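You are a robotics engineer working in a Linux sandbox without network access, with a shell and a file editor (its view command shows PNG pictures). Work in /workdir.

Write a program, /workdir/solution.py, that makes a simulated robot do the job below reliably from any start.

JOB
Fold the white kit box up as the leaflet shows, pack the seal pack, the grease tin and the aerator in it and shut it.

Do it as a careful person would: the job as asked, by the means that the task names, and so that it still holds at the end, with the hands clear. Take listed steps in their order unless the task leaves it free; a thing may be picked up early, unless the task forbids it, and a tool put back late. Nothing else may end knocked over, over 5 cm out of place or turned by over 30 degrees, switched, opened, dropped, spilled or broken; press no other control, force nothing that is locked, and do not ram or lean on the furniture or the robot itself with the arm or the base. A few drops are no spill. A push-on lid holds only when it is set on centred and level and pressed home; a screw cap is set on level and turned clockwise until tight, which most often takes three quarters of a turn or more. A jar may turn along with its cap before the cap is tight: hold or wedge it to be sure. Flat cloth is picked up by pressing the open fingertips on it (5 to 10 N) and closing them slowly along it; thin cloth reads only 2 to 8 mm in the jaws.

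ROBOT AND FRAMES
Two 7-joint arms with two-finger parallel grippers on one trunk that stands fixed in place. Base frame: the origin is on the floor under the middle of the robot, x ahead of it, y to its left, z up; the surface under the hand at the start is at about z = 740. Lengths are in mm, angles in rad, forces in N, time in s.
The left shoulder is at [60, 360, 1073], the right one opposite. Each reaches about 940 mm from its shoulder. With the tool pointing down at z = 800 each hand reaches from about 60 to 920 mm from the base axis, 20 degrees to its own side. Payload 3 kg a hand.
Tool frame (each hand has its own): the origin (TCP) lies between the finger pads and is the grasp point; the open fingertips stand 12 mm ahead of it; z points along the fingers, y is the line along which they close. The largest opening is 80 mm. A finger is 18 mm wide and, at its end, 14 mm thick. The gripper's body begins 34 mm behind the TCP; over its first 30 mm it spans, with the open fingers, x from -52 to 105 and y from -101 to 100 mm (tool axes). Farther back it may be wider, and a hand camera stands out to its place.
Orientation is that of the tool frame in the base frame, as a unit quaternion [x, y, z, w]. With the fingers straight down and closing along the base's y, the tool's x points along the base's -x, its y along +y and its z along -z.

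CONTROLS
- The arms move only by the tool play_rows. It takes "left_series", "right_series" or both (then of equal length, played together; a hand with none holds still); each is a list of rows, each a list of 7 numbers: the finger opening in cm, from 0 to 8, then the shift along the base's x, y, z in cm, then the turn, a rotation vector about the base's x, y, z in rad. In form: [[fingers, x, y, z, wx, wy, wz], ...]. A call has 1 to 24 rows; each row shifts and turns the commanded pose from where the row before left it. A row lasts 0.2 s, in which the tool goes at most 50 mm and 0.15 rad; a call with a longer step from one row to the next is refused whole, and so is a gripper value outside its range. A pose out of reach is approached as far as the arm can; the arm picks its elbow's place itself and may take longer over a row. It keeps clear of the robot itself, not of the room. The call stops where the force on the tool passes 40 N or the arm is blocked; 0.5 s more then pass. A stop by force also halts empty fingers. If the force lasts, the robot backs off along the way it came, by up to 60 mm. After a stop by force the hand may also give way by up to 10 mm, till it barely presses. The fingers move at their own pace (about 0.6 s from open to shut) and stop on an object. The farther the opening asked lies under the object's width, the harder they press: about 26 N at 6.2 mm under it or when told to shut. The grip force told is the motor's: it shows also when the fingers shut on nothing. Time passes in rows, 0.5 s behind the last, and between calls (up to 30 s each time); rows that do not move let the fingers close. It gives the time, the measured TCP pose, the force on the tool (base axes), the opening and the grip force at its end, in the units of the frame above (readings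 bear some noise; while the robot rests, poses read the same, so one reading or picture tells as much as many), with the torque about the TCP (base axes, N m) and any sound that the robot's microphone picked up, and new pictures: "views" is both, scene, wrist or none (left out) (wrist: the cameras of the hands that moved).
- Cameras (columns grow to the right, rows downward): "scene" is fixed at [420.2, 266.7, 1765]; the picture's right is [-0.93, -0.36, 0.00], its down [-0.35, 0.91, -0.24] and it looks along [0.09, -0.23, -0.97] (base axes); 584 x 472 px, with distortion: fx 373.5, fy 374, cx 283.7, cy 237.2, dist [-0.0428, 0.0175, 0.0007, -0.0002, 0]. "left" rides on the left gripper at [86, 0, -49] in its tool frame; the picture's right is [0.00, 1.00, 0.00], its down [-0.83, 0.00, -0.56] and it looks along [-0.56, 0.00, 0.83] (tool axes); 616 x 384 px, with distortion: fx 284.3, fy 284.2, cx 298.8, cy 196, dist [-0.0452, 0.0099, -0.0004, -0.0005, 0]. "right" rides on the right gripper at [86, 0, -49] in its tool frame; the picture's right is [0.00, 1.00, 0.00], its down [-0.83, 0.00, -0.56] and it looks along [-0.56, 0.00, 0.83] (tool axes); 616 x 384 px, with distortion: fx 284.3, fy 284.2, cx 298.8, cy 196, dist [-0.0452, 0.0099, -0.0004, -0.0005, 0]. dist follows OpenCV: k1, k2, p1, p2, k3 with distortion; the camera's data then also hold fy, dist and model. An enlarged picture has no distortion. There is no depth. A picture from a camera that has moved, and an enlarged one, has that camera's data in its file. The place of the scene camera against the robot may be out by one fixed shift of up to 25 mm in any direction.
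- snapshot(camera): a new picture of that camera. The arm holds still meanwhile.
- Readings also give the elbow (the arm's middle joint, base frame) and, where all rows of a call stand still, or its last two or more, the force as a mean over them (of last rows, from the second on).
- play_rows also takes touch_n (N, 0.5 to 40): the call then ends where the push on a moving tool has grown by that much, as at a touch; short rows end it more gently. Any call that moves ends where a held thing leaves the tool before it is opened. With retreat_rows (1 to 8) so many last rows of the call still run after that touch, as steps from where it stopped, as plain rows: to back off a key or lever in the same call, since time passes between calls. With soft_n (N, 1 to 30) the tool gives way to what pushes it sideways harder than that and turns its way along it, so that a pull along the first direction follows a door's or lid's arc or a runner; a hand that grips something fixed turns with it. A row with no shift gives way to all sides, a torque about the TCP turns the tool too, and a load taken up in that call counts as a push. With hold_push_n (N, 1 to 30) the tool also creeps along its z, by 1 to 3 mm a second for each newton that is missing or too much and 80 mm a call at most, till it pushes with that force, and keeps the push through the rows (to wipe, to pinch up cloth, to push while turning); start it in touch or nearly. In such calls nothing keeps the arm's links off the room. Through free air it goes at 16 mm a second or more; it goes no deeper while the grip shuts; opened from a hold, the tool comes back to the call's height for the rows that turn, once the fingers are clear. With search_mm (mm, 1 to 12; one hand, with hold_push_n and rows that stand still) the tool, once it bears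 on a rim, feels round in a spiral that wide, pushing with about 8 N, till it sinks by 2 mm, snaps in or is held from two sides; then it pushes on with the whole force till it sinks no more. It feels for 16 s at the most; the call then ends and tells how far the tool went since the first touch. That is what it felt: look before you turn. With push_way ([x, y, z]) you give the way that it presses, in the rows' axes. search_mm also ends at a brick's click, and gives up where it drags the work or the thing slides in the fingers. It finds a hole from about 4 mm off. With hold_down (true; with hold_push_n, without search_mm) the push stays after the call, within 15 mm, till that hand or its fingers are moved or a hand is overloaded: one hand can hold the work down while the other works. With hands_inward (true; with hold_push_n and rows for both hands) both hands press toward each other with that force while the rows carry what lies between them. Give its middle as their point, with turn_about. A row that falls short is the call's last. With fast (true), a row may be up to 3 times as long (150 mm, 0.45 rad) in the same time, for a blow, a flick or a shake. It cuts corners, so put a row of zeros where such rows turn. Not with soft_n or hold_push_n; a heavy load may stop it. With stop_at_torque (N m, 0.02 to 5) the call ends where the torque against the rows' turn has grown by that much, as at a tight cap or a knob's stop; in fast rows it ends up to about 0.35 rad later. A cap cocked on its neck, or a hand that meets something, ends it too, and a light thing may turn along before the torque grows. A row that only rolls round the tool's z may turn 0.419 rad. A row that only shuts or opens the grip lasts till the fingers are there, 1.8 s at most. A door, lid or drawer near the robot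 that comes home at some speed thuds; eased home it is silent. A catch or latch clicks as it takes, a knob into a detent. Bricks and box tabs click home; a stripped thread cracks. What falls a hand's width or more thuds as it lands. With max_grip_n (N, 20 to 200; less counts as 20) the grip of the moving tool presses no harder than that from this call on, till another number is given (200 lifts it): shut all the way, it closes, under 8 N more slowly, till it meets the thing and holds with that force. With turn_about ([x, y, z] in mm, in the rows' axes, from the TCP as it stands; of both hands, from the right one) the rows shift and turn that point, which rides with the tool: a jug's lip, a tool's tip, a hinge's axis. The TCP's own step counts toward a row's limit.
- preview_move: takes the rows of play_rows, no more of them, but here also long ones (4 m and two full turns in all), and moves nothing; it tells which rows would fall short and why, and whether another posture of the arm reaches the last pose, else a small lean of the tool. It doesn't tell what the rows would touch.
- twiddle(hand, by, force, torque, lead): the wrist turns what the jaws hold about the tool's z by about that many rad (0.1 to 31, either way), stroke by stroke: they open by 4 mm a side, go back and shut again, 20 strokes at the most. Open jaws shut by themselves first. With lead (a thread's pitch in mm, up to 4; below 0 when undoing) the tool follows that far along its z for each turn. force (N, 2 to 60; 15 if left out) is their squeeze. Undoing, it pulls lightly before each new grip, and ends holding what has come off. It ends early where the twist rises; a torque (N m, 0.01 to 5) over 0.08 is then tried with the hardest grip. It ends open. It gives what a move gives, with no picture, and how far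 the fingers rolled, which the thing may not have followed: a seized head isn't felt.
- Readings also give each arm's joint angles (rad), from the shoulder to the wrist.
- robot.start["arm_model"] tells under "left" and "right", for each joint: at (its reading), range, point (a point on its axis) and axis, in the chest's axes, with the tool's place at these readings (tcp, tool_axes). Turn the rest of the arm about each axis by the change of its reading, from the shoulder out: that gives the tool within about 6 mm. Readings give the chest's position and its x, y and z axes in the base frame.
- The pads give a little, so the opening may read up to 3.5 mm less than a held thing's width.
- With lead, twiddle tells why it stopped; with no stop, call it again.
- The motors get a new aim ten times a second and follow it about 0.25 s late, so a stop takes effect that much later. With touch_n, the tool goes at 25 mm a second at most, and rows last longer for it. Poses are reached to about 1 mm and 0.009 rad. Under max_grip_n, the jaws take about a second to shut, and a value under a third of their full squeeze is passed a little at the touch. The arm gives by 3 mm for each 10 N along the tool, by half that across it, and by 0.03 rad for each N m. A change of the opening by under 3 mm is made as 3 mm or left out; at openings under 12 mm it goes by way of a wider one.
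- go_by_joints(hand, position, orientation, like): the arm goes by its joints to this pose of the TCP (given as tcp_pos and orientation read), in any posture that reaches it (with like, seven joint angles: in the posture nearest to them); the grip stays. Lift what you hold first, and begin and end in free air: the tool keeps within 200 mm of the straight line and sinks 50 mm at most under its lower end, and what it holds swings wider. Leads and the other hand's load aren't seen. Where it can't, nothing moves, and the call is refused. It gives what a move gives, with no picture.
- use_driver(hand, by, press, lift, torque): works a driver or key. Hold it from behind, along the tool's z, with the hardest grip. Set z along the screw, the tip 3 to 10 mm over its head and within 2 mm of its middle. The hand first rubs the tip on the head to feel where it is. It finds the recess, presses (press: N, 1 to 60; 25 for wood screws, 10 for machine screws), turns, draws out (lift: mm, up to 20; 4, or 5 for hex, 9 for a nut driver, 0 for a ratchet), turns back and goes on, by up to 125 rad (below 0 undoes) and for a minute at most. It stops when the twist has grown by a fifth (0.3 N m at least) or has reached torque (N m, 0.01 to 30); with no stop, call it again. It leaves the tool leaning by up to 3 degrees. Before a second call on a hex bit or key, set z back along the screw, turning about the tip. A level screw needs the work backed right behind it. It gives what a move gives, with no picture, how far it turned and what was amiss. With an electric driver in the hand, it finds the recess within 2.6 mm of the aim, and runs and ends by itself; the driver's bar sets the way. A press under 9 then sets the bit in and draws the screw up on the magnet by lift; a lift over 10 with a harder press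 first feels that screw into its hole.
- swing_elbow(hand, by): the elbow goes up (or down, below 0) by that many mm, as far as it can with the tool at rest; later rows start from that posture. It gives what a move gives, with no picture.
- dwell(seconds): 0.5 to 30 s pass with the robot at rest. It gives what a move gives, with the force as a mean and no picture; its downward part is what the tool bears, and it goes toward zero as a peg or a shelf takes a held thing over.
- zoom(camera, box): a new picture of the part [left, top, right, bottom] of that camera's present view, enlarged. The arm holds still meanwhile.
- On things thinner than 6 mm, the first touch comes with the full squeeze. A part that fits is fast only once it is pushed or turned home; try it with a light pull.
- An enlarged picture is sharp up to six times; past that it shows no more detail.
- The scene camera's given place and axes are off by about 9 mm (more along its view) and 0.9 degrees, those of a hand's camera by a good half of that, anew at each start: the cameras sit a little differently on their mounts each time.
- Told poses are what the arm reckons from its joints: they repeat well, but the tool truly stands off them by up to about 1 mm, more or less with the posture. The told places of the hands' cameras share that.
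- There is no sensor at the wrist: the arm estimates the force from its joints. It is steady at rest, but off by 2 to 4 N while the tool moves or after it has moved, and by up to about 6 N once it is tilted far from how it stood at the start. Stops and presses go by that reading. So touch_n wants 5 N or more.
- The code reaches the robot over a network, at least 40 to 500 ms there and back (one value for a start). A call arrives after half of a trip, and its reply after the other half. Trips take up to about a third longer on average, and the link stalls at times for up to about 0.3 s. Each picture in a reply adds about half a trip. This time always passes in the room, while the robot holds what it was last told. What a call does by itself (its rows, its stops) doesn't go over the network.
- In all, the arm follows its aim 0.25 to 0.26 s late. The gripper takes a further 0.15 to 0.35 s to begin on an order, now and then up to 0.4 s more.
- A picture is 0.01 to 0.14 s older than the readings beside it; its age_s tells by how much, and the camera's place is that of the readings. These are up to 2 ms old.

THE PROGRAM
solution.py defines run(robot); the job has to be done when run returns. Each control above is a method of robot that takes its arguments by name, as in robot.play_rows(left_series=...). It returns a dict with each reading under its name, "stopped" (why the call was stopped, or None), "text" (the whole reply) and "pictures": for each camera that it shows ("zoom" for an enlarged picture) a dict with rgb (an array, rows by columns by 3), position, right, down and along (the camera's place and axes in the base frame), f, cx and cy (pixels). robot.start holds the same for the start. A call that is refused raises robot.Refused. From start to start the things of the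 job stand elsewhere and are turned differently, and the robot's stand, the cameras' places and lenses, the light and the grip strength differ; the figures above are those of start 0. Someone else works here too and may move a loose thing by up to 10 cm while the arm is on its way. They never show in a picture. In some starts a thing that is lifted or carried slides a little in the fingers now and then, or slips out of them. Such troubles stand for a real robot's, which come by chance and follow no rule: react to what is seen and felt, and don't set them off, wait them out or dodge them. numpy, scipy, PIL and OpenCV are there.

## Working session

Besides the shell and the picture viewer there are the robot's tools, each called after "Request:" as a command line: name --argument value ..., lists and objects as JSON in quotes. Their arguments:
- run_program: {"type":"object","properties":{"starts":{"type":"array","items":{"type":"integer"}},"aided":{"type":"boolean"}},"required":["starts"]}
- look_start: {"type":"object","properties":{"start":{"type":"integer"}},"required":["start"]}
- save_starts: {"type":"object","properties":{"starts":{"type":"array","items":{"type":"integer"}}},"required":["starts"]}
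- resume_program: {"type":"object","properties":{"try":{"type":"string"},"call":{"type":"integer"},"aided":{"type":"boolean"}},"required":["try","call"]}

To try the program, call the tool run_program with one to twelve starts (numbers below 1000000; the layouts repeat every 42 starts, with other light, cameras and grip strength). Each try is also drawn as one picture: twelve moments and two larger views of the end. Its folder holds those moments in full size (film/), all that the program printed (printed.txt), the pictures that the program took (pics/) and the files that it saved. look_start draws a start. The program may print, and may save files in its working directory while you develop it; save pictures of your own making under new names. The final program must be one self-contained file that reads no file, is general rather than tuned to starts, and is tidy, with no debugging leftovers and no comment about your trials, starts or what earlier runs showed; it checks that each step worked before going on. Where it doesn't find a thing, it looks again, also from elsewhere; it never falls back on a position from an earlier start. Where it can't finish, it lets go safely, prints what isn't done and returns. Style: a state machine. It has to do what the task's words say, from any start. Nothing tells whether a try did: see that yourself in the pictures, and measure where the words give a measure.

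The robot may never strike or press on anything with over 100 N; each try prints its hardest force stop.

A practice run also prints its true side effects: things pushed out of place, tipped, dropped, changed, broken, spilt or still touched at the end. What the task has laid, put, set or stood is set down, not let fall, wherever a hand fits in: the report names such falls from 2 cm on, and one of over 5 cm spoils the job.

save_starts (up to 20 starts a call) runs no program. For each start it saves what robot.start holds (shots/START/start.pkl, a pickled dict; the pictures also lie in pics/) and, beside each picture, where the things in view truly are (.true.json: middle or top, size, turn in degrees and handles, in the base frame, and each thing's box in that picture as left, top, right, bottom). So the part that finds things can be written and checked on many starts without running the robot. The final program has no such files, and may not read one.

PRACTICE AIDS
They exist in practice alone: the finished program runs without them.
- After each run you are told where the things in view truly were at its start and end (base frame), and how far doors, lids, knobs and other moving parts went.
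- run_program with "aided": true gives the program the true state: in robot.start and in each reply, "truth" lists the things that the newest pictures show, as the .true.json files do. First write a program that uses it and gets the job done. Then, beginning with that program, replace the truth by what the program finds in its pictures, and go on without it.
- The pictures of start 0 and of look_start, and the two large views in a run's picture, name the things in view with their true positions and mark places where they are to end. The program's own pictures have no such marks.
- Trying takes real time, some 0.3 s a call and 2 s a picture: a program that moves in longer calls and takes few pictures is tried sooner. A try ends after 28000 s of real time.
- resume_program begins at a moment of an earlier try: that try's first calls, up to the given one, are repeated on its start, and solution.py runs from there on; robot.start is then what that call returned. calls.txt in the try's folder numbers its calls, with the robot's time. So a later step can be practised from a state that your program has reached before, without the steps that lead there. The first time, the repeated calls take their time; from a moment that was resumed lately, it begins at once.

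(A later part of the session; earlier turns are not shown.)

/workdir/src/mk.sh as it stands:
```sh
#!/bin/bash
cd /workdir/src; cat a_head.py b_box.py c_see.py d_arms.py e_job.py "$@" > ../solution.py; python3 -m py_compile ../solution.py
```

```bash
cd /workdir/src; sed -n 451,900p e_job.py
```

```text
        arms.go(aft, self.side_grip(0, 0, -3))
        arms.go(fore, *[finger(-WALL_Y - radius * cos(a) + 16 * sin(10), radius * sin(a) - 16 * cos(10), 10)
                        for a in steps(18.5, 90, 12)[:-1]], finger(-WALL_Y, 83, 10))

    def catch_front_wall(self):
        """Push a curled front wall upright with the front finger, while the rear one passes over it."""
        def at(y, height, lean, gap):
            rotation = self.stance(self.fore, 0, 0, -lean)
            return self.pose((-55, y, height), rotation, gap, pad_tip(rotation, self.way(0, 1, 0), gap))

        self.arms.go(self.aft, self.side_grip(0, 0, -3))
        self.arms.go(self.fore, at(-175, 80, 25, 80), at(-165, 28, 25, 80), step=15)
        self.arms.go(self.fore, at(-130, 32, 25, 80), at(-98.5, 38, 25, 80), step=5)
        self.arms.go(self.fore, at(-98.5, 38, 25, 42), at(-98.5, 32, 10, 42), step=3)

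    def roll_inner_wall(self, start):
        """Roll the inner wall over the ears, first with the back of the rear finger and then with its pad."""
        finger, path = self.front_finger, []
        for angle in range(start, 151, 10):
            top = min(angle, 90) * 0.85
            y, z = (vec(-WALL_Y, 49.4) + 6.9 * vec(sin(top), cos(top)) +
                    (28 + 13 * min(1, angle / 140)) * vec(sin(angle), cos(angle)))
            lean = 10 * min(1, (150 - angle) / 50)
            if angle < 90:
                path.append(finger(y, z, lean))
            else:
                y -= 7 * (angle == 90)
                path.append(finger(y, z, lean, min(50, y + 98 + (150 - angle) / 4), pad=True))
        for first in range(0, len(path), 3):
            self.arms.go(self.fore, *path[first:first + 3], step=3.5)

    def lock_inner_wall(self):
        """Pinch both walls together and tell whether the tabs clicked. Rolling the hand shears the walls:
        first the tabs up and over the floor, then down into their slots. The palm presses them home."""
        arms, hand, clicks = self.arms, self.fore, self.arms.clicks

        def pinch(gap, lean, height):
            width = max(gap, 9.5 + 35 * sin(lean))
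            pose = self.front_finger(-98.5 + width - 35 * sin(lean), height, -lean, width, pad=True)
            arms.go(hand, pose._replace(gap=gap), step=3)
            arms.wait(0.5)

        for stage in ((29, 10, 14), (25, 10, 14), (21.5, 8, 14.5), (18, 6, 15), (14, 3, 15.5), (2, 0, 16.5)):
            pinch(*stage)
        if arms.gap(hand) < 6:
            raise Trouble("the front wall is not between the fingers")
        if arms.gap(hand) > 11.5:
            return False
        for stage in ((2, 0, 14.5), (2, 4, 13), (2, 8, 12)):
            pinch(*stage)
        arms.set_gap(hand, 30)
        arms.go(hand, *[self.pose((-55, -93.5, height), self.stance(hand, 0)) for height in (12, -6)], step=3)
        arms.wait(1)
        home = arms.clicks > clicks or self.where(hand)[2] < 3.5
        arms.go(hand, self.pose((-55, -93.5, 14), self.stance(hand, 0)), step=10)
        return home

    # ---- back wall, wings and flap

    def tray_grip(self, pitch, gap=0.0, lift=0.0):
        return self.pose(pitched(vec(-SIDE_X, 0, 26 + lift), pitch), self.stance(self.fore, 90, 0, -15 - pitch), gap)

    def hold_tray(self, free=(), seeds=()):
        """The fore hand takes the tray by its near side and keeps it until the flap is folded."""
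        if self.tray_held:
            return
        self.park(*SIDE_OF)
        self.locate(free, seeds=seeds)
        self.arms.go(self.fore, self.tray_grip(0, 40, 55))
        self.check_unmoved(self.aft)
        self.arms.settle(self.fore)
        self.arms.go(self.fore, self.tray_grip(0, 40), step=15)
        self.grip_card(self.fore, "near side")
        self.tray_held = True

    def flap_grip(self, back, lid, flap, gap, x=30, pitch=0.0, off=0.0, pull=0.0):
        """The aft hand's pose on the flap when the creases stand at these angles."""
        point = vec(x, WALL_Y, CARD / 2)
        for length, angle in ((WALL_HEIGHT, back), (LID_LENGTH + pull, back + lid), (21 + off, back + lid + flap)):
            point += length * vec(0, cos(angle), sin(angle))
        return self.pose(pitched(point, pitch), self.stance(self.aft, 0, 0, 90 - pitch - back - lid - flap), gap)

    def back_wall(self):
        """Tip the tray forward to get at the flap, then pull the lid upright by it."""
        arms, fore, aft, grip = self.arms, self.fore, self.aft, self.flap_grip
        self.hold_tray()
        arms.go(aft, self.pose((0, 400, 140), self.stance(aft, 45, 0, 30), 80), grip(-3, 0, 0, 80, pitch=22, off=45))
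        arms.settle(aft)
        arms.go(fore, *[self.tray_grip(pitch) for pitch in steps(0, 22, 6)])
        arms.go(aft, grip(-3, 0, 0, 80, pitch=22), step=20)
        self.grip_card(aft, "flap")
        pitches = steps(22, 0, 7)
        arms.move({fore: [self.tray_grip(pitch, 0, -4 * (pitch == 0)) for pitch in pitches],
                   aft: [grip(22 - pitch, 0, 0, 0, pitch=pitch, pull=(22 - pitch) / 8) for pitch in pitches]})
        self.box = self.box.changed({"back": 38, "lid": 22})
        arms.go(aft, *[grip(angle, 0, 0, 0, pull=3) for angle in steps(22, 90, 12)], grip(90, 12, -10, 0, pull=3))
        arms.wait(6)
        arms.go(aft, *[grip(90 - 30 * t, 12 + 38 * t, -10, 0) for t in steps(0, 1, 6)])
        arms.wait(6)
        self.check_grip(aft, "flap")
        arms.go(aft, grip(56, 38, 0, 0))
        arms.set_gap(aft, 80)
        arms.go(aft, grip(48, 26, 0, 80), step=15)
        self.draw_back(aft, 40)
        return self.wings

    def draw_back(self, hand, distance):
        self.arms.shift(hand, -distance * self.arms.aim[hand].rotation[:, 2], step=20)

    def measure_lid(self):
        """Find how the back wall and the lid stand, now that they have sprung back."""
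        free = ["back", "lid"] + [name for name in (("wing", FAR), ("wing", NEAR), "flap") if name in self.folded]
        seeds = [{"back": back, "lid": lid} for back in range(18, 66, 5) for lid in range(4, 45, 8)]
        self.hold_tray(free, seeds)
        self.arms.go(self.aft, self.pose((0, 150, 340), self.stance(self.aft, 0, 0, 10), 80))
        self.arms.settle(self.aft)
        self.locate(free, [self.aft], seeds)

    def wings(self):
        for side in (FAR, NEAR):
            if ("wing", side) not in self.folded:
                self.measure_lid()
                self.twist_wing(side)
        return self.flap

    def twist_wing(self, side):
        arms, hand = self.arms, self.aft
        back, slope = self.box["back"], self.box["back"] + self.box["lid"]
        along, inward = vec(0, cos(slope), sin(slope)), vec(0, -sin(slope), cos(slope))
        hinge = vec(WING_X * side, WALL_Y + WALL_HEIGHT * cos(back), CARD / 2 + WALL_HEIGHT * sin(back))

        def at(angle, gap, off=0.0):
            across = vec(side, 0, 0) * cos(angle) + inward * sin(angle)
            z, x = -along * cos(15) - across * sin(15), along * sin(15) - across * cos(15)
            return self.pose(hinge + 150 * along + 25 * across - off * z, tool_axes(self.way(*z), self.way(*x)), gap)

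        arms.go(hand, self.pose(hinge * vec(0, 1, 1) + 250 * along, self.stance(hand, 60, 0, 12), 80), at(0, 80, 95))
        arms.settle(hand)
        arms.go(hand, at(0, 80), step=20)
        self.grip_card(hand, "wing")
        arms.go(hand, *[at(angle, 0) for angle in steps(0, 104, 18)])
        arms.wait(8)
        self.check_grip(hand, "wing")
        arms.go(hand, *[at(angle, 0) for angle in steps(104, 62, 7)])
        self.folded.add(("wing", side))
        self.box = self.box.changed({("wing", side): 60})
        arms.set_gap(hand, 24)
        self.draw_back(hand, 95)

    def flap(self):
        arms, hand = self.arms, self.aft
        self.measure_lid()
        back, lid = self.box["back"], self.box["lid"]
        ease = max(0.0, back + lid - 46) / 2

        def at(eased, angle, gap, off=0.0):
            return self.flap_grip(back - ease * eased, lid - ease * eased, angle, gap, x=50, off=off)

        arms.go(hand, at(0, 0, 80, 45))
        arms.settle(hand)
        arms.go(hand, at(0, 0, 80), step=20)
        self.grip_card(hand, "flap")
        arms.go(hand, *[at(t, 95 * t, 0) for t in steps(0, 1, 18)])
        arms.wait(8)
        self.check_grip(hand, "flap")
        arms.go(hand, *[at(1 - t, 95 - 40 * t, 0) for t in steps(0, 1, 5)])
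        self.folded.add("flap")
        self.box = self.box.changed({"flap": 55})
        arms.set_gap(hand, 30)
        self.draw_back(hand, 70)
        self.park(hand)
        arms.set_gap(self.fore, 30)
        self.tray_held = False
        self.lift(self.fore)
        return self.pack

    # ---- the items

    def grasp_rotation(self, item, hand):
        """The way to hold the hand that reaches the item and keeps clearest of the other things."""
        if item.heading is None:
            spins = np.arange(-30, 181, 15.0)
        else:
            spin = (180 - item.heading) * SIDE_OF[hand] % 180
            spins = [s for s in (spin - 180, spin, spin + 180) if -50 <= s <= 200]
        rims = np.vstack([RIMS[name][1] @ matrix.T + shift for name, (matrix, shift) in self.box.placements().items()])
        tall = self.plan.points[self.plan.tall][::3]
        others = [other for other in self.items.values() if other.name != item.name]
        half = ITEMS[item.name].width / 2 + 12 + FINGER / 2

        def rotation(spin, lean):
            return upright(hand, spin) @ turn(vec(0, 1, 0), lean)

        def merit(spin, lean):
            x, y, z = rotation(spin, lean)[:2].T
            fingers = item.place + np.outer((-half, half), y)
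            body = item.place - 70 * z + np.array([y * k for k in range(-90, 91, 30)] + [x * 90, x * 50, -x * 35])
            gaps = [np.linalg.norm(fingers - other.place, axis=1).min() - other.radius - 12 for other in others]
            for points, obstacles, size in ((fingers, rims[rims[:, 2] > BENCH + 6, :2], 12), (body, tall, 10),
                                            (body, rims[rims[:, 2] > BENCH + 54, :2], 25),
                                            (item.place - [200 * z], rims[rims[:, 2] > BENCH + 120, :2], 65)):
                if len(obstacles):
                    gaps.append(np.linalg.norm(points[:, None] - obstacles, axis=-1).min() - size)
            overreach = max(0, np.linalg.norm(item.place - 300 * z - SHOULDER[hand]) - REACH)
            return min(gaps + [8 if lean else 25]) - overreach - abs(spin - 70) / 50 - abs(lean) / 5

        return rotation(*max(itertools.product(spins, (0, -10, 10, -20, 20, 30)), key=lambda way: merit(*way)))

    def sight(self, name, hand):
        """Measure an item with this hand's camera; tell how far it lies from where it was thought to be."""
        known = self.items[name]
        found = find_items(self.arms.view(hand), name, known.place, (170, 170))
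        if not found:
            return None
        self.items[name] = min(found, key=lambda item: np.linalg.norm(item.place - known.place))
        return np.linalg.norm(self.items[name].place - known.place)

    def search(self, name):
        """Look for a lost item from several places."""
        for x, y, z, spin, lean in SURVEY_POSES:
            self.arms.move({hand: [self.raised(hand, 300), Pose(vec(x, y * side, z), upright(hand, spin, lean), 80)]
                            for hand, side in SIDE_OF.items()})
            if self.spot(name, [self.arms.view(hand) for hand in SIDE_OF]):
                return
        raise Trouble(f"the {name} was not found")

    def pick(self, name, hand, lean=True):
        """Take an item by its upper half; return the hand's rotation."""
        arms, width = self.arms, ITEMS[name].width

        def over(height, gap=None):
            return Pose(vec(*self.items[name].place, BENCH + height) - rotation @ FINGERTIPS, rotation, gap)

        travel = 260 if self.box["back"] else 130
        rotation = self.grasp_rotation(self.items[name], hand)
        arms.go(hand, self.raised(hand, travel), over(travel, 80))
        for height in (130, 130, 60, 60, 60):
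            rotation = self.grasp_rotation(self.items[name], hand)
            arms.go(hand, over(height))
            moved = self.sight(name, hand)
            if moved is None:
                self.search(name)
                raise Trouble(f"the {name} was not where it had been")
            if moved > 25:
                raise Trouble(f"the {name} has been moved")
            if height < 100 and moved < 4:
                break
        arms.settle(hand)
        rotation = self.grasp_rotation(self.items[name], hand)
        if not lean and rotation[2, 2] > -0.999:
            raise Trouble(f"the {name} cannot be taken from straight above")
        arms.go(hand, over(34, width + 24), step=15)
        if arms.touch(hand, over(8.5), 12):
            raise Trouble(f"a finger came down on something by the {name}")
        arms.set_gap(hand, 0, max_grip_n=20)
        if abs(arms.gap(hand) - width + 1) > 4:
            raise Trouble(f"the {name} is not between the fingers")
        self.carried = name, hand
        return rotation

    def carry(self, hand, place, rotation, height):
        """Carry the held item at this height, set it down at a place in the base frame and let go."""
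        arms, (name, _) = self.arms, self.carried

        def over(lift):
            return Pose(place + UP * (8.5 + lift) - rotation @ FINGERTIPS, rotation)

        arms.go(hand, self.raised(hand, 0), self.raised(hand, height + 8.5 + TIP), over(height), over(min(height, 60)),
                step=25)
        arms.settle(hand)
        arms.go(hand, over(min(height, 16)), step=12)
        arms.touch(hand, over(-2), 6)
        arms.set_gap(hand, ITEMS[name].width + 12)
        self.carried = None
        self.items[name] = self.items[name]._replace(place=place[:2])
        arms.go(hand, over(90), step=25, max_grip_n=200)

    def pack(self):
        self.look_over()
        name = next((name for name in ITEMS if name not in self.packed), None)
        if name is None:
            return self.shut
        self.park(*SIDE_OF)
        kind, hand = ITEMS[name], self.hand_for(self.items[name])
        if self.grasp_rotation(self.items[name], hand)[2, 2] > -0.999:
            self.set_aside(name)
            return self.pack
        self.pick(name, hand, lean=False)
        self.carry(hand, self.box.to_base((*kind.slot, CARD)), self.stance(hand, 90), 70 if hand == self.fore else 250)
        self.arms.go(hand, self.pose((*kind.slot, 130), self.stance(hand, 90), 80))
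        moved = self.sight(name, hand)
        if moved is None or moved > 20:
            raise Trouble(f"the {name} is not in its place in the box")
        self.packed.append(name)
        return self.pack

    # ---- shutting

    def shut(self):
        """See how far the lid has got, and choose the next step by that."""
        self.look_over()
        opening = 180 - self.box["back"] - self.box["lid"]
        if opening > 55 or min(self.box[wing] for wing in WINGS) < 72:
            return self.tuck_wings
        if opening > 5:
            return self.tuck_flap
        return None

    def lid_finger(self, point, lean):
        """A pose of the aft hand by the tip of its near finger; the far one hangs beside the lid."""
        rotation = self.stance(self.aft, 90, 15, lean)
        return self.pose(point, rotation, 80, pad_tip(rotation, self.way(1, 0, 0), 80))

    def bring_lid_over(self, opening, along):
        """While the fore hand holds the front wall, push the lid from behind until it is only this far open."""
        arms, fore, aft = self.arms, self.fore, self.aft

        def wall(height, gap):
            return self.pose((0, -93.2, height), self.stance(fore, 0), gap)

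        self.park(aft)
        arms.move({aft: [self.lid_finger((48, 320, 270), 30), self.lid_finger((48, 300, 125), 70)],
                   fore: [wall(270, 36), wall(110, 36)]})
        self.check_unmoved(fore)
        arms.settle(*SIDE_OF)
        arms.go(fore, wall(65, 36), wall(36, 36), step=15)
        arms.set_gap(fore, 0)
        if not 7 < arms.gap(fore) < 12:
            raise Trouble("the front wall is not between the fingers")
        arc = [self.lid_finger((48, WALL_Y + 171 * cos(slope), 171 * sin(slope)), min(70, 135 - slope))
               for slope in range(46, 90, 8)]
        arms.go(aft, *arc, *[self.lid_finger(lid_point(a, 48, along, 1.4), 45) for a in steps(95, opening, 4)],
                step=10)
        arms.set_gap(fore, 30)

    def tuck_wings(self):
        """Squeeze the lid's wings in from both sides and lower them between the side walls."""
        arms, fore, aft = self.arms, self.fore, self.aft
        along, wide, low = 125, 63, 21

        def lid_finger(opening, x):
            return self.lid_finger(lid_point(opening, x, along, 1.4), min(45, opening))

        def wing_finger(opening, x):
            rotation = self.stance(fore, 90, -20, min(30, opening - 12))
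            return self.pose(lid_point(opening, -x, along + 10, -16), rotation, 80,
                             back_tip(rotation, self.way(1, 0, 0), 80))

        self.bring_lid_over(wide, along)
        arms.go(fore, self.raised(fore, 85), self.pose((-60, -170, 130), self.stance(fore, 45, 0, -10), 80),
                self.pose((-190, -60, 170), self.stance(fore, 90, -10)), wing_finger(wide, 125))
        arms.settle(fore)
        arms.move({aft: [lid_finger(wide, 3.5)], fore: [wing_finger(wide, 81)]}, step=4)
        openings = steps(wide, low, 18)
        arms.move({aft: [lid_finger(a, 3.5) for a in openings], fore: [wing_finger(a, 81) for a in openings]},
                  touch_n=20)
        arms.move({aft: [lid_finger(low, 30)], fore: [wing_finger(low, 115)]}, step=8)
        self.box = self.box.changed({"back": 87, "lid": 93 - low, **dict.fromkeys(WINGS, 88)})
        self.park(*SIDE_OF)
        return self.shut

    def tuck_flap(self):
        """With the aft hand as a stop behind the box, bend the flap under and press the lid home."""
        arms, fore, aft = self.arms, self.fore, self.aft
        ajar, caught = 21, 10.5

        def stop(y, height):
            return self.pose((0, y, height), self.stance(aft, 90, 0, 22), 0, vec(-9, 0, TIP))

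        def astride(opening, along, gap, above=1.4):
            rotation = self.stance(fore, 0, 0, opening - 20)
            return self.pose(lid_point(opening, 0, along, above), rotation, gap,
                             pad_tip(rotation, self.way(0, -1, 0), gap))

        self.park(aft)
        arms.move({aft: [stop(130, 150), stop(125, 40)],
                   fore: [self.pose((0, -120, 270), self.stance(fore, 0), 80), astride(ajar, 150, 80, 70)]})
        arms.settle(*SIDE_OF)
        arms.move({aft: [stop(97, 40)], fore: [astride(ajar, 150, 80)]}, step=8)
        arms.go(fore, *[astride(ajar, 150 - 22 * t, 80 - 30 * t) for t in steps(0, 1, 10)])
        arms.go(fore, *[astride(a, 128, 50) for a in steps(ajar, caught, 7)])
        arms.go(fore, astride(caught, 160, 50), step=8)
        arms.go(fore, *[astride(a, 160, 50) for a in steps(caught, -1.2, 7)])
        arms.wait(5)
        arms.shift(fore, 60 * UP, step=10)
        arms.go(aft, stop(125, 40), step=10)
        self.box = self.box.changed({"back": 88, "lid": 92, "flap": 88})
        self.park(*SIDE_OF)
        return self.shut

    # ---- when a step fails

    def let_go(self):
        """Set down what is carried, open the hands and take them up and away from the work."""
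        arms = self.arms
        if self.carried:
            name, hand = self.carried
            self.carried = None
            if arms.gap(hand) > ITEMS[name].width / 2:
                arms.touch(hand, Pose(vec(*arms.aim[hand].position[:2], BENCH + 6 + TIP)), 6)
                self.items[name] = self.items[name]._replace(place=arms.position(hand)[:2])
        order = (self.aft, self.fore) if self.box else tuple(SIDE_OF)
        for hand in order:
            wide = 80 if self.tray_held and hand == self.aft else min(80, arms.gap(hand) + 22)
            arms.set_gap(hand, max(arms.aim[hand].gap, wide), max_grip_n=200)
            self.draw_back(hand, 60)
        self.tray_held = False
        for hand in order:
            arms.shift(hand, vec(0, 50 * SIDE_OF[hand], 30))
        arms.move({hand: [self.raised(hand, 270), self.standby(hand)] for hand in order})


STATES = ("survey", "clear", "place", "sides", "ears", "front_wall", "back_wall", "wings", "flap", "pack",
          "shut", "tuck_wings", "tuck_flap")
AFTER_TROUBLE = {"tuck_wings": "shut", "tuck_flap": "shut"}


def run(robot):
    job = Job(robot)
    state, visits, failures = job.survey, Counter(), Counter()
    while state:
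        name = state.__name__
        visits[name] += 1
        if visits[name] > 12 or failures[name] > 2:
            print("Not done:", ", ".join(STATES[STATES.index(name):]))
            return
        try:
            state = state()
        except Trouble as trouble:
            print(f"{name}: {trouble}")
            failures[name] += 1
            state = getattr(job, AFTER_TROUBLE.get(name, name))
            try:
                job.let_go()
            except Trouble as second:
                print(f"while letting go: {second}")
    print("The box is folded, packed and shut.")
```

```bash
cd /workdir; cat src/z_dev.py src/res.py lg.py src/qq.py; ls runs | tail -20
```

```text
# ======================= development wrappers
import inspect as _ins, time as _time
np.set_printoptions(precision=1,suppress=True,linewidth=200)
_log=open('log.txt','w'); _q=open('q.txt','w'); _T={}; _J=[]
def _w(*a): _log.write(' '.join(str(x) for x in a)+'\n'); _log.flush()
print=lambda *a: _w('##',*a)
_SHORT={'back wall':'bw','lid':'lid','right back ear':'rbe','right lid wing':'rw','left back ear':'lbe','left lid wing':'lw','lid flap':'flap','right side':'rs','left side':'ls','right front ear':'rfe','left front ear':'lfe','inner wall':'iw','front wall':'fw','wall top':'wt'}
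_call=Arms.call; _last={}
def _call2(s,control,**k):
    try: r=_call(s,control,**k)
    except Trouble as e: _w('REFUSED',e); raise
    s.n=getattr(s,'n',0)+1
    fs=[f for f in _ins.stack(0)[1:] if 'self' in f.frame.f_locals and isinstance(f.frame.f_locals['self'],Job) and f.function[0]!='_']
    tag='<'.join(f.function for f in fs[:2])+(f':{fs[0].lineno}' if fs else '')
    for t in r.get('truth') or []: _T[t['name']]=t
    ch=''
    for n,t in _T.items():
        if 'now' in t and n[14:] in _SHORT:
            if abs(t['now']-_last.get(n,0))>=1.5: ch+=f" {_SHORT[n[14:]]}={t['now']:.0f}"; _last[n]=t['now']
        elif n in ITEMS or n=='white kit box':
            v=vec(*t['centre'],t['tilt']/3)
            if n not in _last or np.abs(v-_last[n]).max()>2.5: ch+=f" {n.split()[-1]}@{v[0]:.0f},{v[1]:.0f},{v[2]:.0f}/{t['yaw']:.0f}/{t['tilt']}"; _last[n]=v
    j=_J[0]; B=j.box.axes if j.box else np.eye(3); hs=(j.fore,j.aft) if j.box else ('left','right')
    o=' '.join('%s[%.0f %.0f %.0f]g%.1f'%(c,*(s.force(h)@B),s.gap(h)) for c,h in zip('FA',hs))
    x=''.join(' !'+l[:260] for l in r['text'].split('\n') if 'out of reach' in l or l.startswith('heard'))
    if control=='play_rows': _q.write(repr((s.n,tag,[list(map(float,s.readings[h+'_joint angles'])) for h in SIDE_OF],'meet' in r['text']))+'\n'); _q.flush()
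    if control!='snapshot' or ch: _w(s.n,tag,o,ch,('STOP '+r['stopped'][:150]) if r.get('stopped') else '',x)
    return r
Arms.call=_call2
_init=Job.__init__
def _init2(s,robot): _J[:]=[s]; _init(s,robot)
Job.__init__=_init2
def _err(box):
    t=_T.get('white kit box')
    if not t: return ''
    return 'err '+str(box.to_box(vec(*t['centre']))[:2])+' %.1f'%((t['yaw']-box['yaw']+180)%360-180)
def _short(box): return ' '.join(f"{k if isinstance(k,str) else k[0]+''.join('-+'[i>0] for i in k[1:])}={v:.1f}" for k,v in box.values.items() if k[0]!='ear' and not (k in('front','top','inner') and v in(0,90)))
_loc=Job.locate
def _loc2(s,*a,**k):
    v=_loc(s,*a,**k); _w('= LOCATE',_short(s.box),'sup %d %.2f'%support(v,s.box),_err(s.box)); return v
Job.locate=_loc2
_ct=Job.choose_target
def _ct2(s):
    t=_ct(s); _w('= SURVEY',_short(s.box),_err(s.box),'edge',s.plan.edge,'depth',s.plan.depth(t['y']-260,t['y']+260),'target',t['x'],{h[0]:m*vec(1,1,1,57,57,57) for h,m in s.arms.mounts.items()},[(i.place,i.heading and round(i.heading)) for i in s.items.values()]); return t
Job.choose_target=_ct2
_si=Job.sight
def _si2(s,name,hand):
    m=_si(s,name,hand); t=_T.get(name); i=s.items[name]
    _w('= SIGHT',name,m and round(m,1),i.place,*(['err',i.place-t['centre'][:2],i.heading and round((i.heading-t['yaw']+90)%180-90,1)] if t else [])); return m
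Job.sight=_si2
import pickle as _pk, zlib as _z
_saved={}
def _save(s):
    _saved[getattr(s.arms,'n',0)]=dict(box=s.box and s.box.values,mounts={h:m.copy() for h,m in s.arms.mounts.items()},items={n:tuple(i) for n,i in s.items.items()},
      rest={k:_pk.loads(_pk.dumps(v)) for k,v in s.__dict__.items() if k not in('arms','box','plan','target','items') and not callable(v)},target=s.target and s.target.values,
      aim={h:tuple(p) for h,p in s.arms.aim.items()},plan=s.plan and (s.plan.edge,_z.compress(_pk.dumps(s.plan.top))))
    _pk.dump(_saved,open('states.pkl','wb'))
def _wrap(name):
    f=getattr(Job,name)
    def g(s):
        _w('>>',name,'at',getattr(s.arms,'n',0),'clock',s.arms.readings.get('clock')); _save(s); return f(s)
    g.__name__=name; setattr(Job,name,g)
for _n in STATES: _wrap(_n)
def _resume():
    i=Job.__init__
    def init(s,robot):
        i(s,robot); r=_RES; s.arms.n=_N
        s.box=Box(r['box']); s.target=Box(r['target']); s.arms.mounts.update(r['mounts']); s.items={n:Item(*v) for n,v in r['items'].items()}; s.__dict__.update(r['rest'])
        s.plan=BenchMap.__new__(BenchMap); s.plan.points=level_grid(BenchMap.XS,BenchMap.YS,1)[...,:2]; s.plan.edge=r['plan'][0]; s.plan.top=_pk.loads(_z.decompress(r['plan'][1])); s.plan.bench=s.plan.top; s.plan.tall=~s.plan.top&(s.plan.points[...,0]>s.plan.edge+150)&(abs(s.plan.points[...,1])<480)
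        for h,p in r['aim'].items(): s.arms.aim[h]=s.arms.aim[h]._replace(gap=p[2])
        s.survey=getattr(s,_STATE)
        if _STATE=='exp':
            def exp():
                try: return Job.exp(s)
                except Trouble as e: _w('## exp:',e)
            s.survey=exp
    Job.__init__=init
"""python3 res.py RUN[_startN] CALL STATE [extra.py] : build solution.py that resumes in STATE with the knowledge saved at or before CALL"""
import sys,pickle,glob,os,subprocess,base64
run,call,state=sys.argv[1],int(sys.argv[2]),sys.argv[3]
d=glob.glob(f'/workdir/runs/{int(run):03d}_*')[0] if run.isdigit() else '/workdir/runs/'+run
S=pickle.load(open(d+'/states.pkl','rb')); k=max(n for n in S if n<=call); print(d,'state of call',k)
open('/tmp/resume.py','w').write(f'''
import base64 as _b
_RES=_pk.loads(_b.b64decode({base64.b64encode(pickle.dumps(S[k]))!r})); _STATE={state!r}; _N={call}
_resume()
''')
subprocess.run(['/workdir/src/mk.sh','z_dev.py',*sys.argv[4:],'/tmp/resume.py'])
"""lg.py [n last runs | run numbers >= 50] [-c ctx] [-s state] : condensed logs"""
import sys,glob,re
a=sys.argv[1:]; ctx=5; st=None; brief='-b' in a
if brief: a.remove('-b')
if '-c' in a: i=a.index('-c'); ctx=int(a[i+1]); del a[i:i+2]
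if '-s' in a: i=a.index('-s'); st=a[i+1].split(','); del a[i:i+2]
R=sorted(glob.glob('/workdir/runs/*'),key=lambda d:int(d.split('/')[-1].split('_')[0]))
a=list(map(int,a)) or [1]
R=R[-a[0]:] if a[0]<50 else [d for d in R if int(d.split('/')[-1].split('_')[0]) in a]
def sq(l): return re.sub(r' +',' ',l).replace('[ ','[').replace(' ]',']').replace('array','').replace('-0 ','0 ').replace('-0]','0]').replace('g80.0','').rstrip()[:260]
for d in R:
    print('==',d.split('/')[-1])
    try: L=open(d+'/log.txt').read().split('\n')
    except FileNotFoundError: L=[]
    cur=None; show=set()
    for i,l in enumerate(L):
        if l.startswith('>>'): cur=l.split()[1]
        if st:
            if cur in st: show.add(i)
            continue
        if l.startswith('##') and ':' in l and 'Not done' not in l: show|=set(range(max(0,i-ctx),i+1))
        if l.startswith(('##','REFUSED','= SURVEY')) or 'out of reach' in l or ('STOP' in l and 'as much as' not in l) or (not brief and l.startswith('= LOC')): show.add(i)
    for i in sorted(show): print(sq(L[i]))
    try: print(open(d+'/printed.txt').read()[-1200:],end='')
    except FileNotFoundError: pass
import sys,pickle,glob,numpy as np
sys.path.insert(0,'/workdir/dev'); from kin import Arm
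st=pickle.load(open('/workdir/shots/24/start.pkl','rb'))
src=open('/workdir/src/dry.py').read(); vec=lambda *a: np.array(a,float)
exec(src[src.index('SPH='):src.index('class Fake')])
A=[Arm(st,h) for h in('left','right')]; lim=float(sys.argv[1])
for run in sys.argv[2:]:
  out={}
  for l in open(glob.glob(f'/workdir/runs/{int(run):03d}_*')[0]+'/q.txt'):
    n,tag,qs,meet=eval(l); hs=[]; m=[]
    for a,q in zip(A,qs):
        q=np.array(q); p,R,a.P,a.Ax=a.fk(q); hs.append(hull(a,p,R)); m.append(np.minimum(q-a.rng[:,0],a.rng[:,1]-q))
    D=np.linalg.norm(hs[0][0][:,None]-hs[1][0][None],axis=2)-hs[0][1][:,None]-hs[1][1][None]; m=np.array(m)
    if D.min()<lim or meet or m.min()<0.12:
        o=(D.min(),f"{n} {tag} {D.min():.0f} {tuple(int(x) for x in np.unravel_index(D.argmin(),D.shape))} q3 {qs[0][2]:.2f} {qs[1][2]:.2f}"+(' MEET' if meet else '')+(f" lim {'lr'[m.argmin()//7]}{m.argmin()%7+1} {m.min():.2f}" if m.min()<0.12 else ''))
        out[tag,meet]=min(out.get((tag,meet),o),o)
  print('; '.join(o[1] for o in out.values()))
068_start17
068_start22
068_start25
068_start27
068_start5
069_start22
070_start22
071_start22
072_start27
073_start27
074_start25
075_start25
076_start17
077_start25
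078_start12
078_start17
078_start22
078_start25
078_start27
078_start31
```

```bash
cd /workdir; grep -n "" runs/078_start31/log.txt | sed -n '/>> sides/,/>> ears/p' | cut -d: -f2- | cut -c1-230 | head -120; ls runs/078_start31 runs/078_start31/film
```

```text
>> sides at 90 clock 109.8
91 park<sides:747 F[1 2 0]g79.5 A[1 -1 0]g80.0   
= LOCATE x=620.5 y=84.5 yaw=179.3 side+=-0.3 side-=0.1 sup 435 0.96 err [0.5 0.5] 0.7
94 hold_down<sides:922 F[0 2 1]g79.5 A[1 -1 1]g80.0   
96 hold_down<sides:924 F[0 2 1]g79.5 A[0 -1 1]g80.0   
97 hold_down<sides:925 F[0 2 1]g79.5 A[-4 0 20]g80.0   
98 press_with<hold_down:762 F[0 2 1]g79.5 A[-4 1 24]g80.0   
99 press_with<hold_down:762 F[0 2 0]g79.5 A[-1 -1 26]g80.0   
100 press_with<sides:762 F[0 2 0]g79.5 A[-6 1 28]g80.0   
101 press_with<sides:762 F[0 2 0]g79.5 A[-5 1 28]g80.0   
102 break_crease<sides:964 F[0 2 1]g79.5 A[-6 2 29]g80.0   
103 break_crease<sides:967 F[-1 1 6]g79.2 A[-5 1 28]g80.0   
104 break_crease<sides:970 F[4 1 4]g80.0 A[-5 1 28]g80.0   
105 break_crease<sides:970 F[13 3 2]g80.0 A[-6 1 28]g80.0   
106 break_crease<sides:976 F[13 2 -3]g80.0 A[-6 0 29]g80.0  box@620,85,747/-180/2 lid=3 ls=10  
107 break_crease<sides:976 F[16 0 -3]g80.0 A[-7 0 30]g80.0  box@619,85,751/-180/3 lid=5 ls=18  
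108 break_crease<sides:976 F[0 1 -1]g79.5 A[-6 0 29]g80.0  box@619,85,742/-179/0 lid=0 ls=9  
109 break_crease<sides:984 F[1 3 2]g79.5 A[-7 -0 30]g80.0   
110 let_up<sides:929 F[2 3 -0]g79.5 A[-6 0 29]g80.0   
111 park<let_up:747 F[1 3 0]g79.5 A[-6 -1 29]g80.0   
112 lift<let_up:736 F[1 3 -0]g79.5 A[2 -1 -1]g80.0   
>> sides at 112 clock 137.8
113 park<sides:747 F[0 2 1]g79.5 A[1 -1 0]g80.0   
= LOCATE x=618.0 y=84.8 yaw=180.0 side+=8.1 side-=-0.1 sup 432 0.96 err [1.  0.8] 0.0
116 hold_down<sides:922 F[1 3 -0]g79.5 A[1 -1 0]g80.0   
118 hold_down<sides:924 F[1 2 0]g79.5 A[2 -1 1]g80.0   
119 hold_down<sides:925 F[1 3 0]g79.5 A[-4 2 21]g80.0   
120 press_with<hold_down:762 F[1 2 0]g79.5 A[-4 0 25]g80.0   
121 press_with<hold_down:762 F[1 3 0]g79.5 A[-3 1 27]g80.0   
122 press_with<sides:762 F[1 2 0]g79.5 A[-5 1 28]g80.0   
123 press_with<sides:762 F[1 3 0]g79.5 A[-5 1 28]g80.0   
124 break_crease<sides:964 F[0 1 1]g79.5 A[-5 0 30]g80.0   
125 break_crease<sides:967 F[-1 1 8]g78.9 A[-5 1 29]g80.0   
126 break_crease<sides:970 F[10 3 7]g80.0 A[-5 1 30]g80.0   
127 break_crease<sides:970 F[13 4 6]g80.0 A[-6 1 30]g80.0   
128 break_crease<sides:976 F[12 3 0]g80.0 A[-6 0 30]g80.0  ls=22  
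129 break_crease<sides:976 F[11 3 -2]g80.0 A[-6 0 30]g80.0  ls=32  
130 break_crease<sides:976 F[10 3 0]g80.0 A[-6 0 30]g80.0  ls=56  
131 break_crease<sides:983 F[9 3 0]g80.0 A[-6 0 30]g80.0   
132 break_crease<sides:984 F[2 1 -0]g79.5 A[-5 0 30]g80.0  ls=28  
133 fold_over<sides:992 F[3 2 -1]g79.5 A[-5 -1 30]g80.0   
134 fold_over<sides:994 F[1 2 1]g79.5 A[-5 1 30]g80.0   
135 fold_over<sides:996 F[12 3 9]g80.0 A[-5 0 30]g80.0  lfe=-3 ls=138 lbe=-3  
136 fold_over<sides:999 F[11 4 6]g80.0 A[-5 0 30]g80.0  lfe=-12 ls=142 lbe=-12  
137 fold_over<sides:1000 F[1 1 0]g79.5 A[-1 1 4]g80.0  box@575,91,742/-168/0 lfe=-1 ls=92 lbe=3 STOP stopped in row 4 (right hand): the force on the tool passed its limit at 138 N (the readings are from after the stop); the comman
## sides: stopped in row 4 (right hand): the force on the tool passed its limit at 138 N (the readings are from after the stop); the commanded pose is now the measured one
138 let_go:1492 F[1 1 0]g79.5 A[-0 0 3]g80.0   
139 draw_back<let_go:1195 F[2 1 -0]g79.5 A[1 -0 -1]g80.0  ls=86  
140 let_go:1492 F[2 1 -0]g79.5 A[0 -0 -1]g80.0   
141 draw_back<let_go:1195 F[1 1 -1]g79.5 A[1 -0 -0]g80.0  box@572,91,742/-169/0 ls=84  
142 let_go:1496 F[1 2 -0]g79.5 A[1 -1 -0]g80.0   
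143 let_go:1496 F[1 3 0]g79.5 A[2 0 -1]g80.0   
144 let_go:1497 F[1 3 0]g79.5 A[1 -0 0]g80.0   
>> sides at 144 clock 189.5
145 park<sides:747 F[0 2 0]g79.5 A[1 0 0]g80.0   
= LOCATE x=571.4 y=91.8 yaw=190.9 side+=83.3 side-=0.0 sup 379 0.88 err [0.5 0.9] 0.1
148 hold_down<sides:922 F[0 1 -0]g79.5 A[-0 -0 0]g80.0   
150 hold_down<sides:924 F[-0 2 0]g79.5 A[1 0 1]g80.0   
151 hold_down<sides:925 F[-0 2 -0]g79.5 A[-4 -1 22]g80.0   
152 press_with<hold_down:762 F[-0 2 -0]g79.5 A[-3 -0 26]g80.0   
153 press_with<hold_down:762 F[-0 2 -0]g79.5 A[-2 1 28]g80.0   
154 press_with<sides:762 F[-0 2 -0]g79.5 A[4 -2 26]g80.0   
155 press_with<sides:762 F[0 2 -0]g79.5 A[4 0 26]g80.0   
156 break_crease<sides:964 F[2 1 2]g79.5 A[4 -1 29]g80.0   
157 break_crease<sides:967 F[1 2 6]g79.5 A[4 0 28]g80.0   
158 break_crease<sides:970 F[-6 0 8]g79.2 A[4 0 28]g80.0   
159 break_crease<sides:970 F[-12 -0 10]g79.5 A[4 0 28]g80.0   
160 break_crease<sides:976 F[-9 4 -3]g80.0 A[4 0 28]g80.0  rs=6 lid=2 bw=-2  
161 break_crease<sides:976 F[-13 1 -4]g80.0 A[5 1 27]g80.0  box@575,91,751/-169/3 rs=10 lid=5  
162 break_crease<sides:976 F[-13 -3 2]g80.0 A[10 -2 25]g78.9  box@579,91,743/-170/1 rs=39 lid=0 bw=1  
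163 break_crease<sides:983 F[-13 -3 3]g80.0 A[10 -2 25]g78.9   
164 break_crease<sides:984 F[1 3 1]g79.5 A[9 -2 26]g78.9  rs=18  
165 fold_over<sides:992 F[2 3 0]g79.5 A[9 -1 27]g78.9   
166 fold_over<sides:994 F[1 3 2]g79.5 A[9 -1 26]g78.9   
167 fold_over<sides:996 F[-6 1 12]g80.0 A[10 -2 25]g78.9  rfe=-2 rs=138 rbe=-2  
168 fold_over<sides:999 F[-4 1 9]g80.0 A[9 -1 26]g78.9  rfe=-10 rs=141 rbe=-10  
169 fold_over<sides:1000 F[0 2 1]g79.5 A[8 -1 27]g78.9  rfe=-1 rs=83 rbe=-1  
170 let_up<sides:929 F[0 2 0]g79.5 A[8 -0 27]g78.9   
171 park<let_up:747 F[-1 5 0]g79.5 A[9 -2 26]g78.9   
172 park<let_up:749 F[-1 4 1]g79.5 A[9 -2 26]g78.9   
173 lift<let_up:736 F[-1 3 0]g79.5 A[1 -0 -0]g80.0  box@575,90,742/-170/0  
>> sides at 173 clock 240.4
174 park<sides:747 F[-3 2 2]g79.5 A[1 0 -1]g80.0   
175 park<sides:749 F[-3 2 1]g79.5 A[1 0 -1]g80.0   
= LOCATE x=574.3 y=90.8 yaw=189.4 side+=83.6 side-=83.4 sup 345 0.85 err [0.5 0.9] 0.6
>> ears at 177 clock 244.6
runs/078_start31:
calls.txt
film
film.png
log.txt
pics
printed.txt
q.txt
solution.py
states.pkl

runs/078_start31/film:
00_0s.png
01_28s.png
02_62s.png
03_88s.png
04_125s.png
05_157s.png
06_224s.png
07_276s.png
08_405s.png
09_500s.png
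10_651s.png
11_713s.png
```

```bash
cd /workdir; cat src/dry.py; cat dev/kin.py; sed -n '130,140p' runs/078_start31/calls.txt | cut -c1-700
```

```text
import sys,pickle,numpy as np,os,inspect
from scipy.spatial.transform import Rotation as Rot
sys.path.insert(0,'/workdir/dev'); os.chdir('/tmp')
from kin import Arm
exec(compile(''.join(open('/workdir/src/'+f).read() for f in('a_head.py','b_box.py','c_see.py','d_arms.py','e_job.py')),'sol','exec'))
SPH=vec(*[(0,y,z,27) for y in(-75,-50,-25,0,25,50,75) for z in(-60,-84)],(-40,0,-60,24),(86,0,-64,24),(55,0,-75,18),(0,0,-125,48),(0,0,-170,48),(0,0,-215,50),(0,0,-5,18))
def hull(arm,p,R):
    pts=p+SPH[:,:3]@R.T; w=p-R[:,2]*207; j=arm.P[4]; el=arm.P[3]; u=-arm.Ax[4]*np.sign(-arm.Ax[4]@(el-j)); b=arm.Ax[5]
    a=[(w+j)/2,j,j+45*b,j+85*b,j+85*b+60*u,j+75*b+120*u,j+35*b+180*u,j+240*u,j+(el-j)*.8,el]
    return np.vstack([pts,a]),np.r_[SPH[:,3],[52,52,52,48,40,40,48,58,60,70]]
class Fake:
    global MG; MG=np.r_[np.full(17,-8),[28]*3,0,[28]*10]
    class Refused(Exception): pass
    def __init__(s):
        s.start=pickle.load(open('/workdir/shots/24/start.pkl','rb')); s.st=dict(s.start); s.st['text']=''; s.st['stopped']=None; s.st['heard']='click'; s.n=0; s.arm={h:Arm(s.start,h) for h in SIDE_OF}; s.out={}
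    def play_rows(s,left_series=None,right_series=None,**k):
        s.n+=1; fs=[f for f in inspect.stack(0)[1:] if isinstance(f.frame.f_locals.get('self'),Job) and f.function not in('park','lift','draw_back')]; tag=f'{fs[0].function}:{fs[0].lineno}' if fs else 'x'
        o=s.out.setdefault(tag,[1e9,None,0,9,''])
        for i in range(len(left_series or right_series)):
            hs=[]
            for h,r in(('left',left_series),('right',right_series)):
                if r:
                    r=np.array(r[i]); assert np.linalg.norm(r[1:4])<=5.001 and np.linalg.norm(r[4:])<=0.1501 and 0<=r[0]<=8,(tag,r)
                    s.st[h+'_tcp_pos']=list(np.array(s.st[h+'_tcp_pos'])+10*r[1:4]); s.st[h+'_finger_gap']=max(r[0]*10,s.w)
                    s.st[h+'_orientation']=list((Rot.from_rotvec(r[4:])*Rot.from_quat(s.st[h+'_orientation'])).as_quat())
                p,R=np.array(s.st[h+'_tcp_pos']),Rot.from_quat(s.st[h+'_orientation']).as_matrix()
                if r is not None or not hasattr(s.arm[h],'P'):
                    e,m,j=s.arm[h].track(p,R,6); o[2]=max(o[2],e)
                    if m<o[3]: o[3]=m; o[4]=f'{h[0]}{j}'
                hs.append(hull(s.arm[h],p,R))
            D=np.linalg.norm(hs[0][0][:,None]-hs[1][0][None],axis=2)-hs[0][1][:,None]-hs[1][1][None]
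            D=D-np.maximum(MG[:,None],MG[None])
            if D.min()<o[0]: o[0]=D.min(); o[1]=tuple(int(x) for x in np.unravel_index(D.argmin(),D.shape))
        if os.environ.get('Q') and os.environ['Q'] in tag: print(tag,np.round(s.arm['left'].q,2),np.round(s.arm['right'].q,2))
        return dict(s.st)
    def dwell(s,**k): return dict(s.st)
    w=2.5
Job.locate=Job.check_unmoved=lambda *a,**k:[None]
Job.check_grip=lambda *a:None
Job.lock_inner_wall=(lambda f:lambda s:(setattr(s.arms.robot,"w",9.3),f(s),setattr(s.arms.robot,"w",2.5)))(Job.lock_inner_wall)
Arms.view=Arms.straighten=lambda *a:None
Job.sight=lambda *a:0
LIM=float(sys.argv[1])
for at in [tuple(map(float,a.split(','))) for a in sys.argv[2:]]:
    f=Fake(); j=Job(f); j.box=Box(dict(zip(PLACE,at))); sg=SIDE_OF[j.fore]
    class P: points=np.array([[[2000.,0]]]); top=np.zeros((1,1),bool); tall=top; edge=0
    j.plan=P; j.items={n:Item(n,vec(*p),h,30) for n,p,h in(('seal pack',(560,450),30),('grease tin',(700,450),None),('aerator',(600,-450),None))}
    for x,y,z,spin,lean in SURVEY_POSES: j.arms.move({hand:[Pose(vec(x,y*side,z),upright(hand,spin,lean),80)] for hand,side in SIDE_OF.items()})
    j.calibration_views(); bc=Job.break_crease; j.break_crease=lambda side: bc(j,side) or True
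    for st in(j.sides,j.ears,j.front_wall,j.back_wall,j.wings,j.flap): st()
    for n in ITEMS: f.w=ITEMS[n].width; j.pack()
    f.w=2.5
    for st in(j.shut,j.tuck_wings,j.shut,j.tuck_flap,j.shut): (setattr(f,"w",9.3),st())
    out={}
    for t,o in f.out.items():
        k=t.split(':')[0]; p=out.setdefault(k,[1e9,None,0,9,'']); 
        if o[0]<p[0]: p[:2]=o[0],f'{t[-4:]}{o[1]}'.replace(' ','')
        p[2]=max(p[2],o[2])
        if o[3]<p[3]: p[3:]=o[3:]
    f.out=out
    print(at,'calls',f.n,'; '.join(f'{t}'+(f' {o[0]:.0f}@{o[1]}' if o[0]<LIM else '')+(f' ERR {o[2]:.0f}' if o[2]>3 else '')+(f' {o[4]} {o[3]:.2f}' if o[3]<0.05 else '') for t,o in f.out.items() if o[0]<LIM or o[2]>3 or o[3]<0.05),flush=True)
import numpy as np
from scipy.spatial.transform import Rotation as Rot
def rod(a,t):
    K=np.array([[0,-a[2],a[1]],[a[2],0,-a[0]],[-a[1],a[0],0]]); return np.eye(3)+np.sin(t)*K+(1-np.cos(t))*K@K
class Arm:
    def __init__(s,start,h):
        m=start['arm_model'][h]; s.at=np.array(m['at']); s.rng=np.array(m['range']); c=np.array(start['chest position'])
        s.pt=np.array(m['point'])+c; s.ax=np.array(m['axis']); s.tcp=np.array(m['tcp'])+c; s.R0=np.array(m['tool_axes']).T; s.q=s.at.copy(); s.q3=float(__import__('os').environ.get('Q3'+h[0],0.3))
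    def fk(s,q):
        R=np.eye(3); t=np.zeros(3); P=[];Ax=[]
        for i in range(7):
            P.append(R@s.pt[i]+t); Ax.append(R@s.ax[i]); Q=rod(s.ax[i],q[i]-s.at[i])
            t=t+R@(s.pt[i]-Q@s.pt[i]); R=R@Q
        return R@s.tcp+t,R@s.R0,np.array(P),np.array(Ax)
    def track(s,p,R,n=8):
        q=s.q
        for k in range(n):
            p0,R0,P,Ax=s.fk(q); e=np.r_[(p-p0)/300,Rot.from_matrix(R@R0.T).as_rotvec()]
            J=np.vstack([np.cross(Ax,p0-P).T/300,Ax.T])
            lo=q-s.rng[:,0]; hi=s.rng[:,1]-q
            w=np.ones(7); dq=J.T@np.linalg.solve(J@J.T+1e-4*np.eye(6),e)
            w[((lo<1e-3)&(dq<0))|((hi<1e-3)&(dq>0))]=0; Jw=J*w
            Ji=Jw.T@np.linalg.inv(Jw@Jw.T+1e-4*np.eye(6))
            g=np.clip(0.5-lo,0,None)-np.clip(0.5-hi,0,None); g[2]+=0.15*(s.q3-q[2])
            dq=Ji@e+(np.eye(7)-Ji@Jw)@(g*w)*(0.15 if k<n-3 else 0)
            q=np.clip(q+dq*min(1,0.3/np.abs(dq).max()),*s.rng.T)
        s.q=q; p0,R0,s.P,s.Ax=s.fk(q); m=np.minimum(q-s.rng[:,0],s.rng[:,1]-q)
        return np.linalg.norm(p-p0)+300*Rot.from_matrix(R@R0.T).magnitude(),m.min(),int(m.argmin())+1
130 158.6 s play_rows
131 161.2 s dwell
132 162.9 s play_rows
133 163.9 s play_rows
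134 165.2 s play_rows
135 170.0 s play_rows
136 178.6 s dwell
137 179.8 s play_rows
138 180.6 s play_rows
139 181.7 s play_rows
140 182.5 s play_rows
```

```bash
cd /workdir; grep "SURVEY" runs/078*/log.txt | cut -c1-200; grep -E "^\((13[3-7])," runs/078_start31/q.txt; cd src; python3 qq.py 40 78 2>&1 | cut -c1-1500; ls ../runs/078_start31/pics | head -60 | tr '\n' ' '
```

```text
runs/078_start12/log.txt:= SURVEY x=584.7 y=96.6 yaw=178.9 err [0.3 1.6] 0.1 edge 400.0 depth 752.0 target 537.0 {'l': array([ 1.6, -1.2,  4.8, -0.5,  0.3,  0.3]), 'r': array([ 1.1,  1.9, 13.1,  0.4, 
runs/078_start17/log.txt:= SURVEY x=653.2 y=18.1 yaw=342.8 err [0.2 2.1] 0.2 edge 404.0 depth 804.0 target 555 {'l': array([-0.4,  2.1, -2.2, -0.4, -0.7,  0.6]), 'r': array([-2.3, -1.6,  8.1, -0. , -0
runs/078_start22/log.txt:= SURVEY x=728.9 y=-18.6 yaw=1.1 err [1.1 1.5] -0.1 edge 548.0 depth 920.0 target 618.0 {'l': array([ 2.9,  2.2,  3.3, -0.1, -0.2,  0.7]), 'r': array([ 6.8, -3.2, -9. ,  0.1, 
runs/078_start25/log.txt:= SURVEY x=596.8 y=86.6 yaw=180.1 err [0.2 0.6] -0.1 edge 352.0 depth 828.0 target 555 {'l': array([-3.6,  3.8,  1.7, -0.1, -0.6,  0.1]), 'r': array([ 2.7,  0.6,  0.1, -0. ,  
runs/078_start27/log.txt:= SURVEY x=642.2 y=90.6 yaw=189.4 err [0.6 1.7] -0.4 edge 500.0 depth 872.0 target 590 {'l': array([ 0.1, -0.7,  0.3, -0.2, -0. ,  0. ]), 'r': array([ 0.2,  1.2,  4. ,  0.1,  
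runs/078_start31/log.txt:= SURVEY x=722.8 y=115.6 yaw=174.6 err [ 1.1 -0.5] 0.4 edge 548.0 depth 952.0 target 618.0 {'l': array([-1.9, -3.2,  6.1, -0.1, -0.1,  0.1]), 'r': array([ 2.8, -2.2, -2.4, -0.
(133, 'fold_over<sides:992', [[0.154, 1.061, 0.377, 1.323, -0.012, 0.731, -1.234], [-0.047, 0.794, 0.471, 1.979, 0.239, 0.318, -1.522]], False)
(134, 'fold_over<sides:994', [[0.162, 1.084, 0.37, 1.307, -0.019, 0.73, -1.23], [-0.045, 0.794, 0.471, 1.979, 0.239, 0.318, -1.52]], False)
(135, 'fold_over<sides:996', [[0.119, 0.84, 0.412, 1.744, 0.0, 0.51, -1.192], [-0.045, 0.794, 0.471, 1.979, 0.239, 0.318, -1.52]], False)
(137, 'fold_over<sides:1000', [[0.094, 0.822, 0.422, 1.751, 0.005, 0.546, -1.206], [-0.04, 0.794, 0.466, 1.97, 0.234, 0.326, -1.515]], False)
185 fold_over<sides:996 23 (14, 14) q3 0.37 0.58; 256 roll_inner_wall<front_wall:1117 11 (0, 14) q3 -0.13 0.50; 261 pinch<lock_inner_wall:1127 2 (1, 14) q3 -0.35 0.50; 277 lock_inner_wall<<genexpr>:1138 11 (1, 14) q3 -0.30 0.50; 278 lock_inner_wall<<genexpr>:1139 18 (1, 14) q3 -0.10 0.50; 280 lock_inner_wall<<genexpr>:1142 19 (0, 14) q3 -0.12 0.50; 281 front_wall:1060 21 (0, 14) q3 -0.12 0.50; 282 lift<front_wall:736 19 (0, 14) q3 -0.20 0.63; 317 twist_wing<wings:1224 218 (22, 0) q3 0.24 -0.14 lim r4 0.09; 318 twist_wing<wings:1226 157 (22, 0) q3 0.24 -1.38 lim r7 0.00; 319 grip_card<twist_wing:752 157 (22, 0) q3 0.24 -1.37 lim r7 0.00; 455 tuck_wings:1440 31 (12, 12) q3 1.89 0.45; 456 tuck_wings:1442 29 (12, 12) q3 2.08 0.21; 432 tuck_flap:1467 37 (0, 14) q3 0.54 0.39
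000_left.json 000_left.png 000_right.json 000_right.png 000_scene.json 000_scene.png 002_left.json 002_left.png 003_right.json 003_right.png 006_left.json 006_left.png 007_right.json 007_right.png 009_left.json 009_left.png 010_right.json 010_right.png 013_left.json 013_left.png 014_right.json 014_right.png 019_left.json 019_left.png 021_left.json 021_left.png 023_left.json 023_left.png 038_left.json 038_left.png 040_left.json 040_left.png 043_left.json 043_left.png 058_right.json 058_right.png 060_right.json 060_right.png 062_right.json 062_right.png 074_left.json 074_left.png 075_right.json 075_right.png 078_right.json 078_right.png 085_left.json 085_left.png 086_right.json 086_right.png 089_right.json 089_right.png 096_left.json 096_left.png 097_right.json 097_right.png 099_right.json 099_right.png 106_left.json 106_left.png 
```

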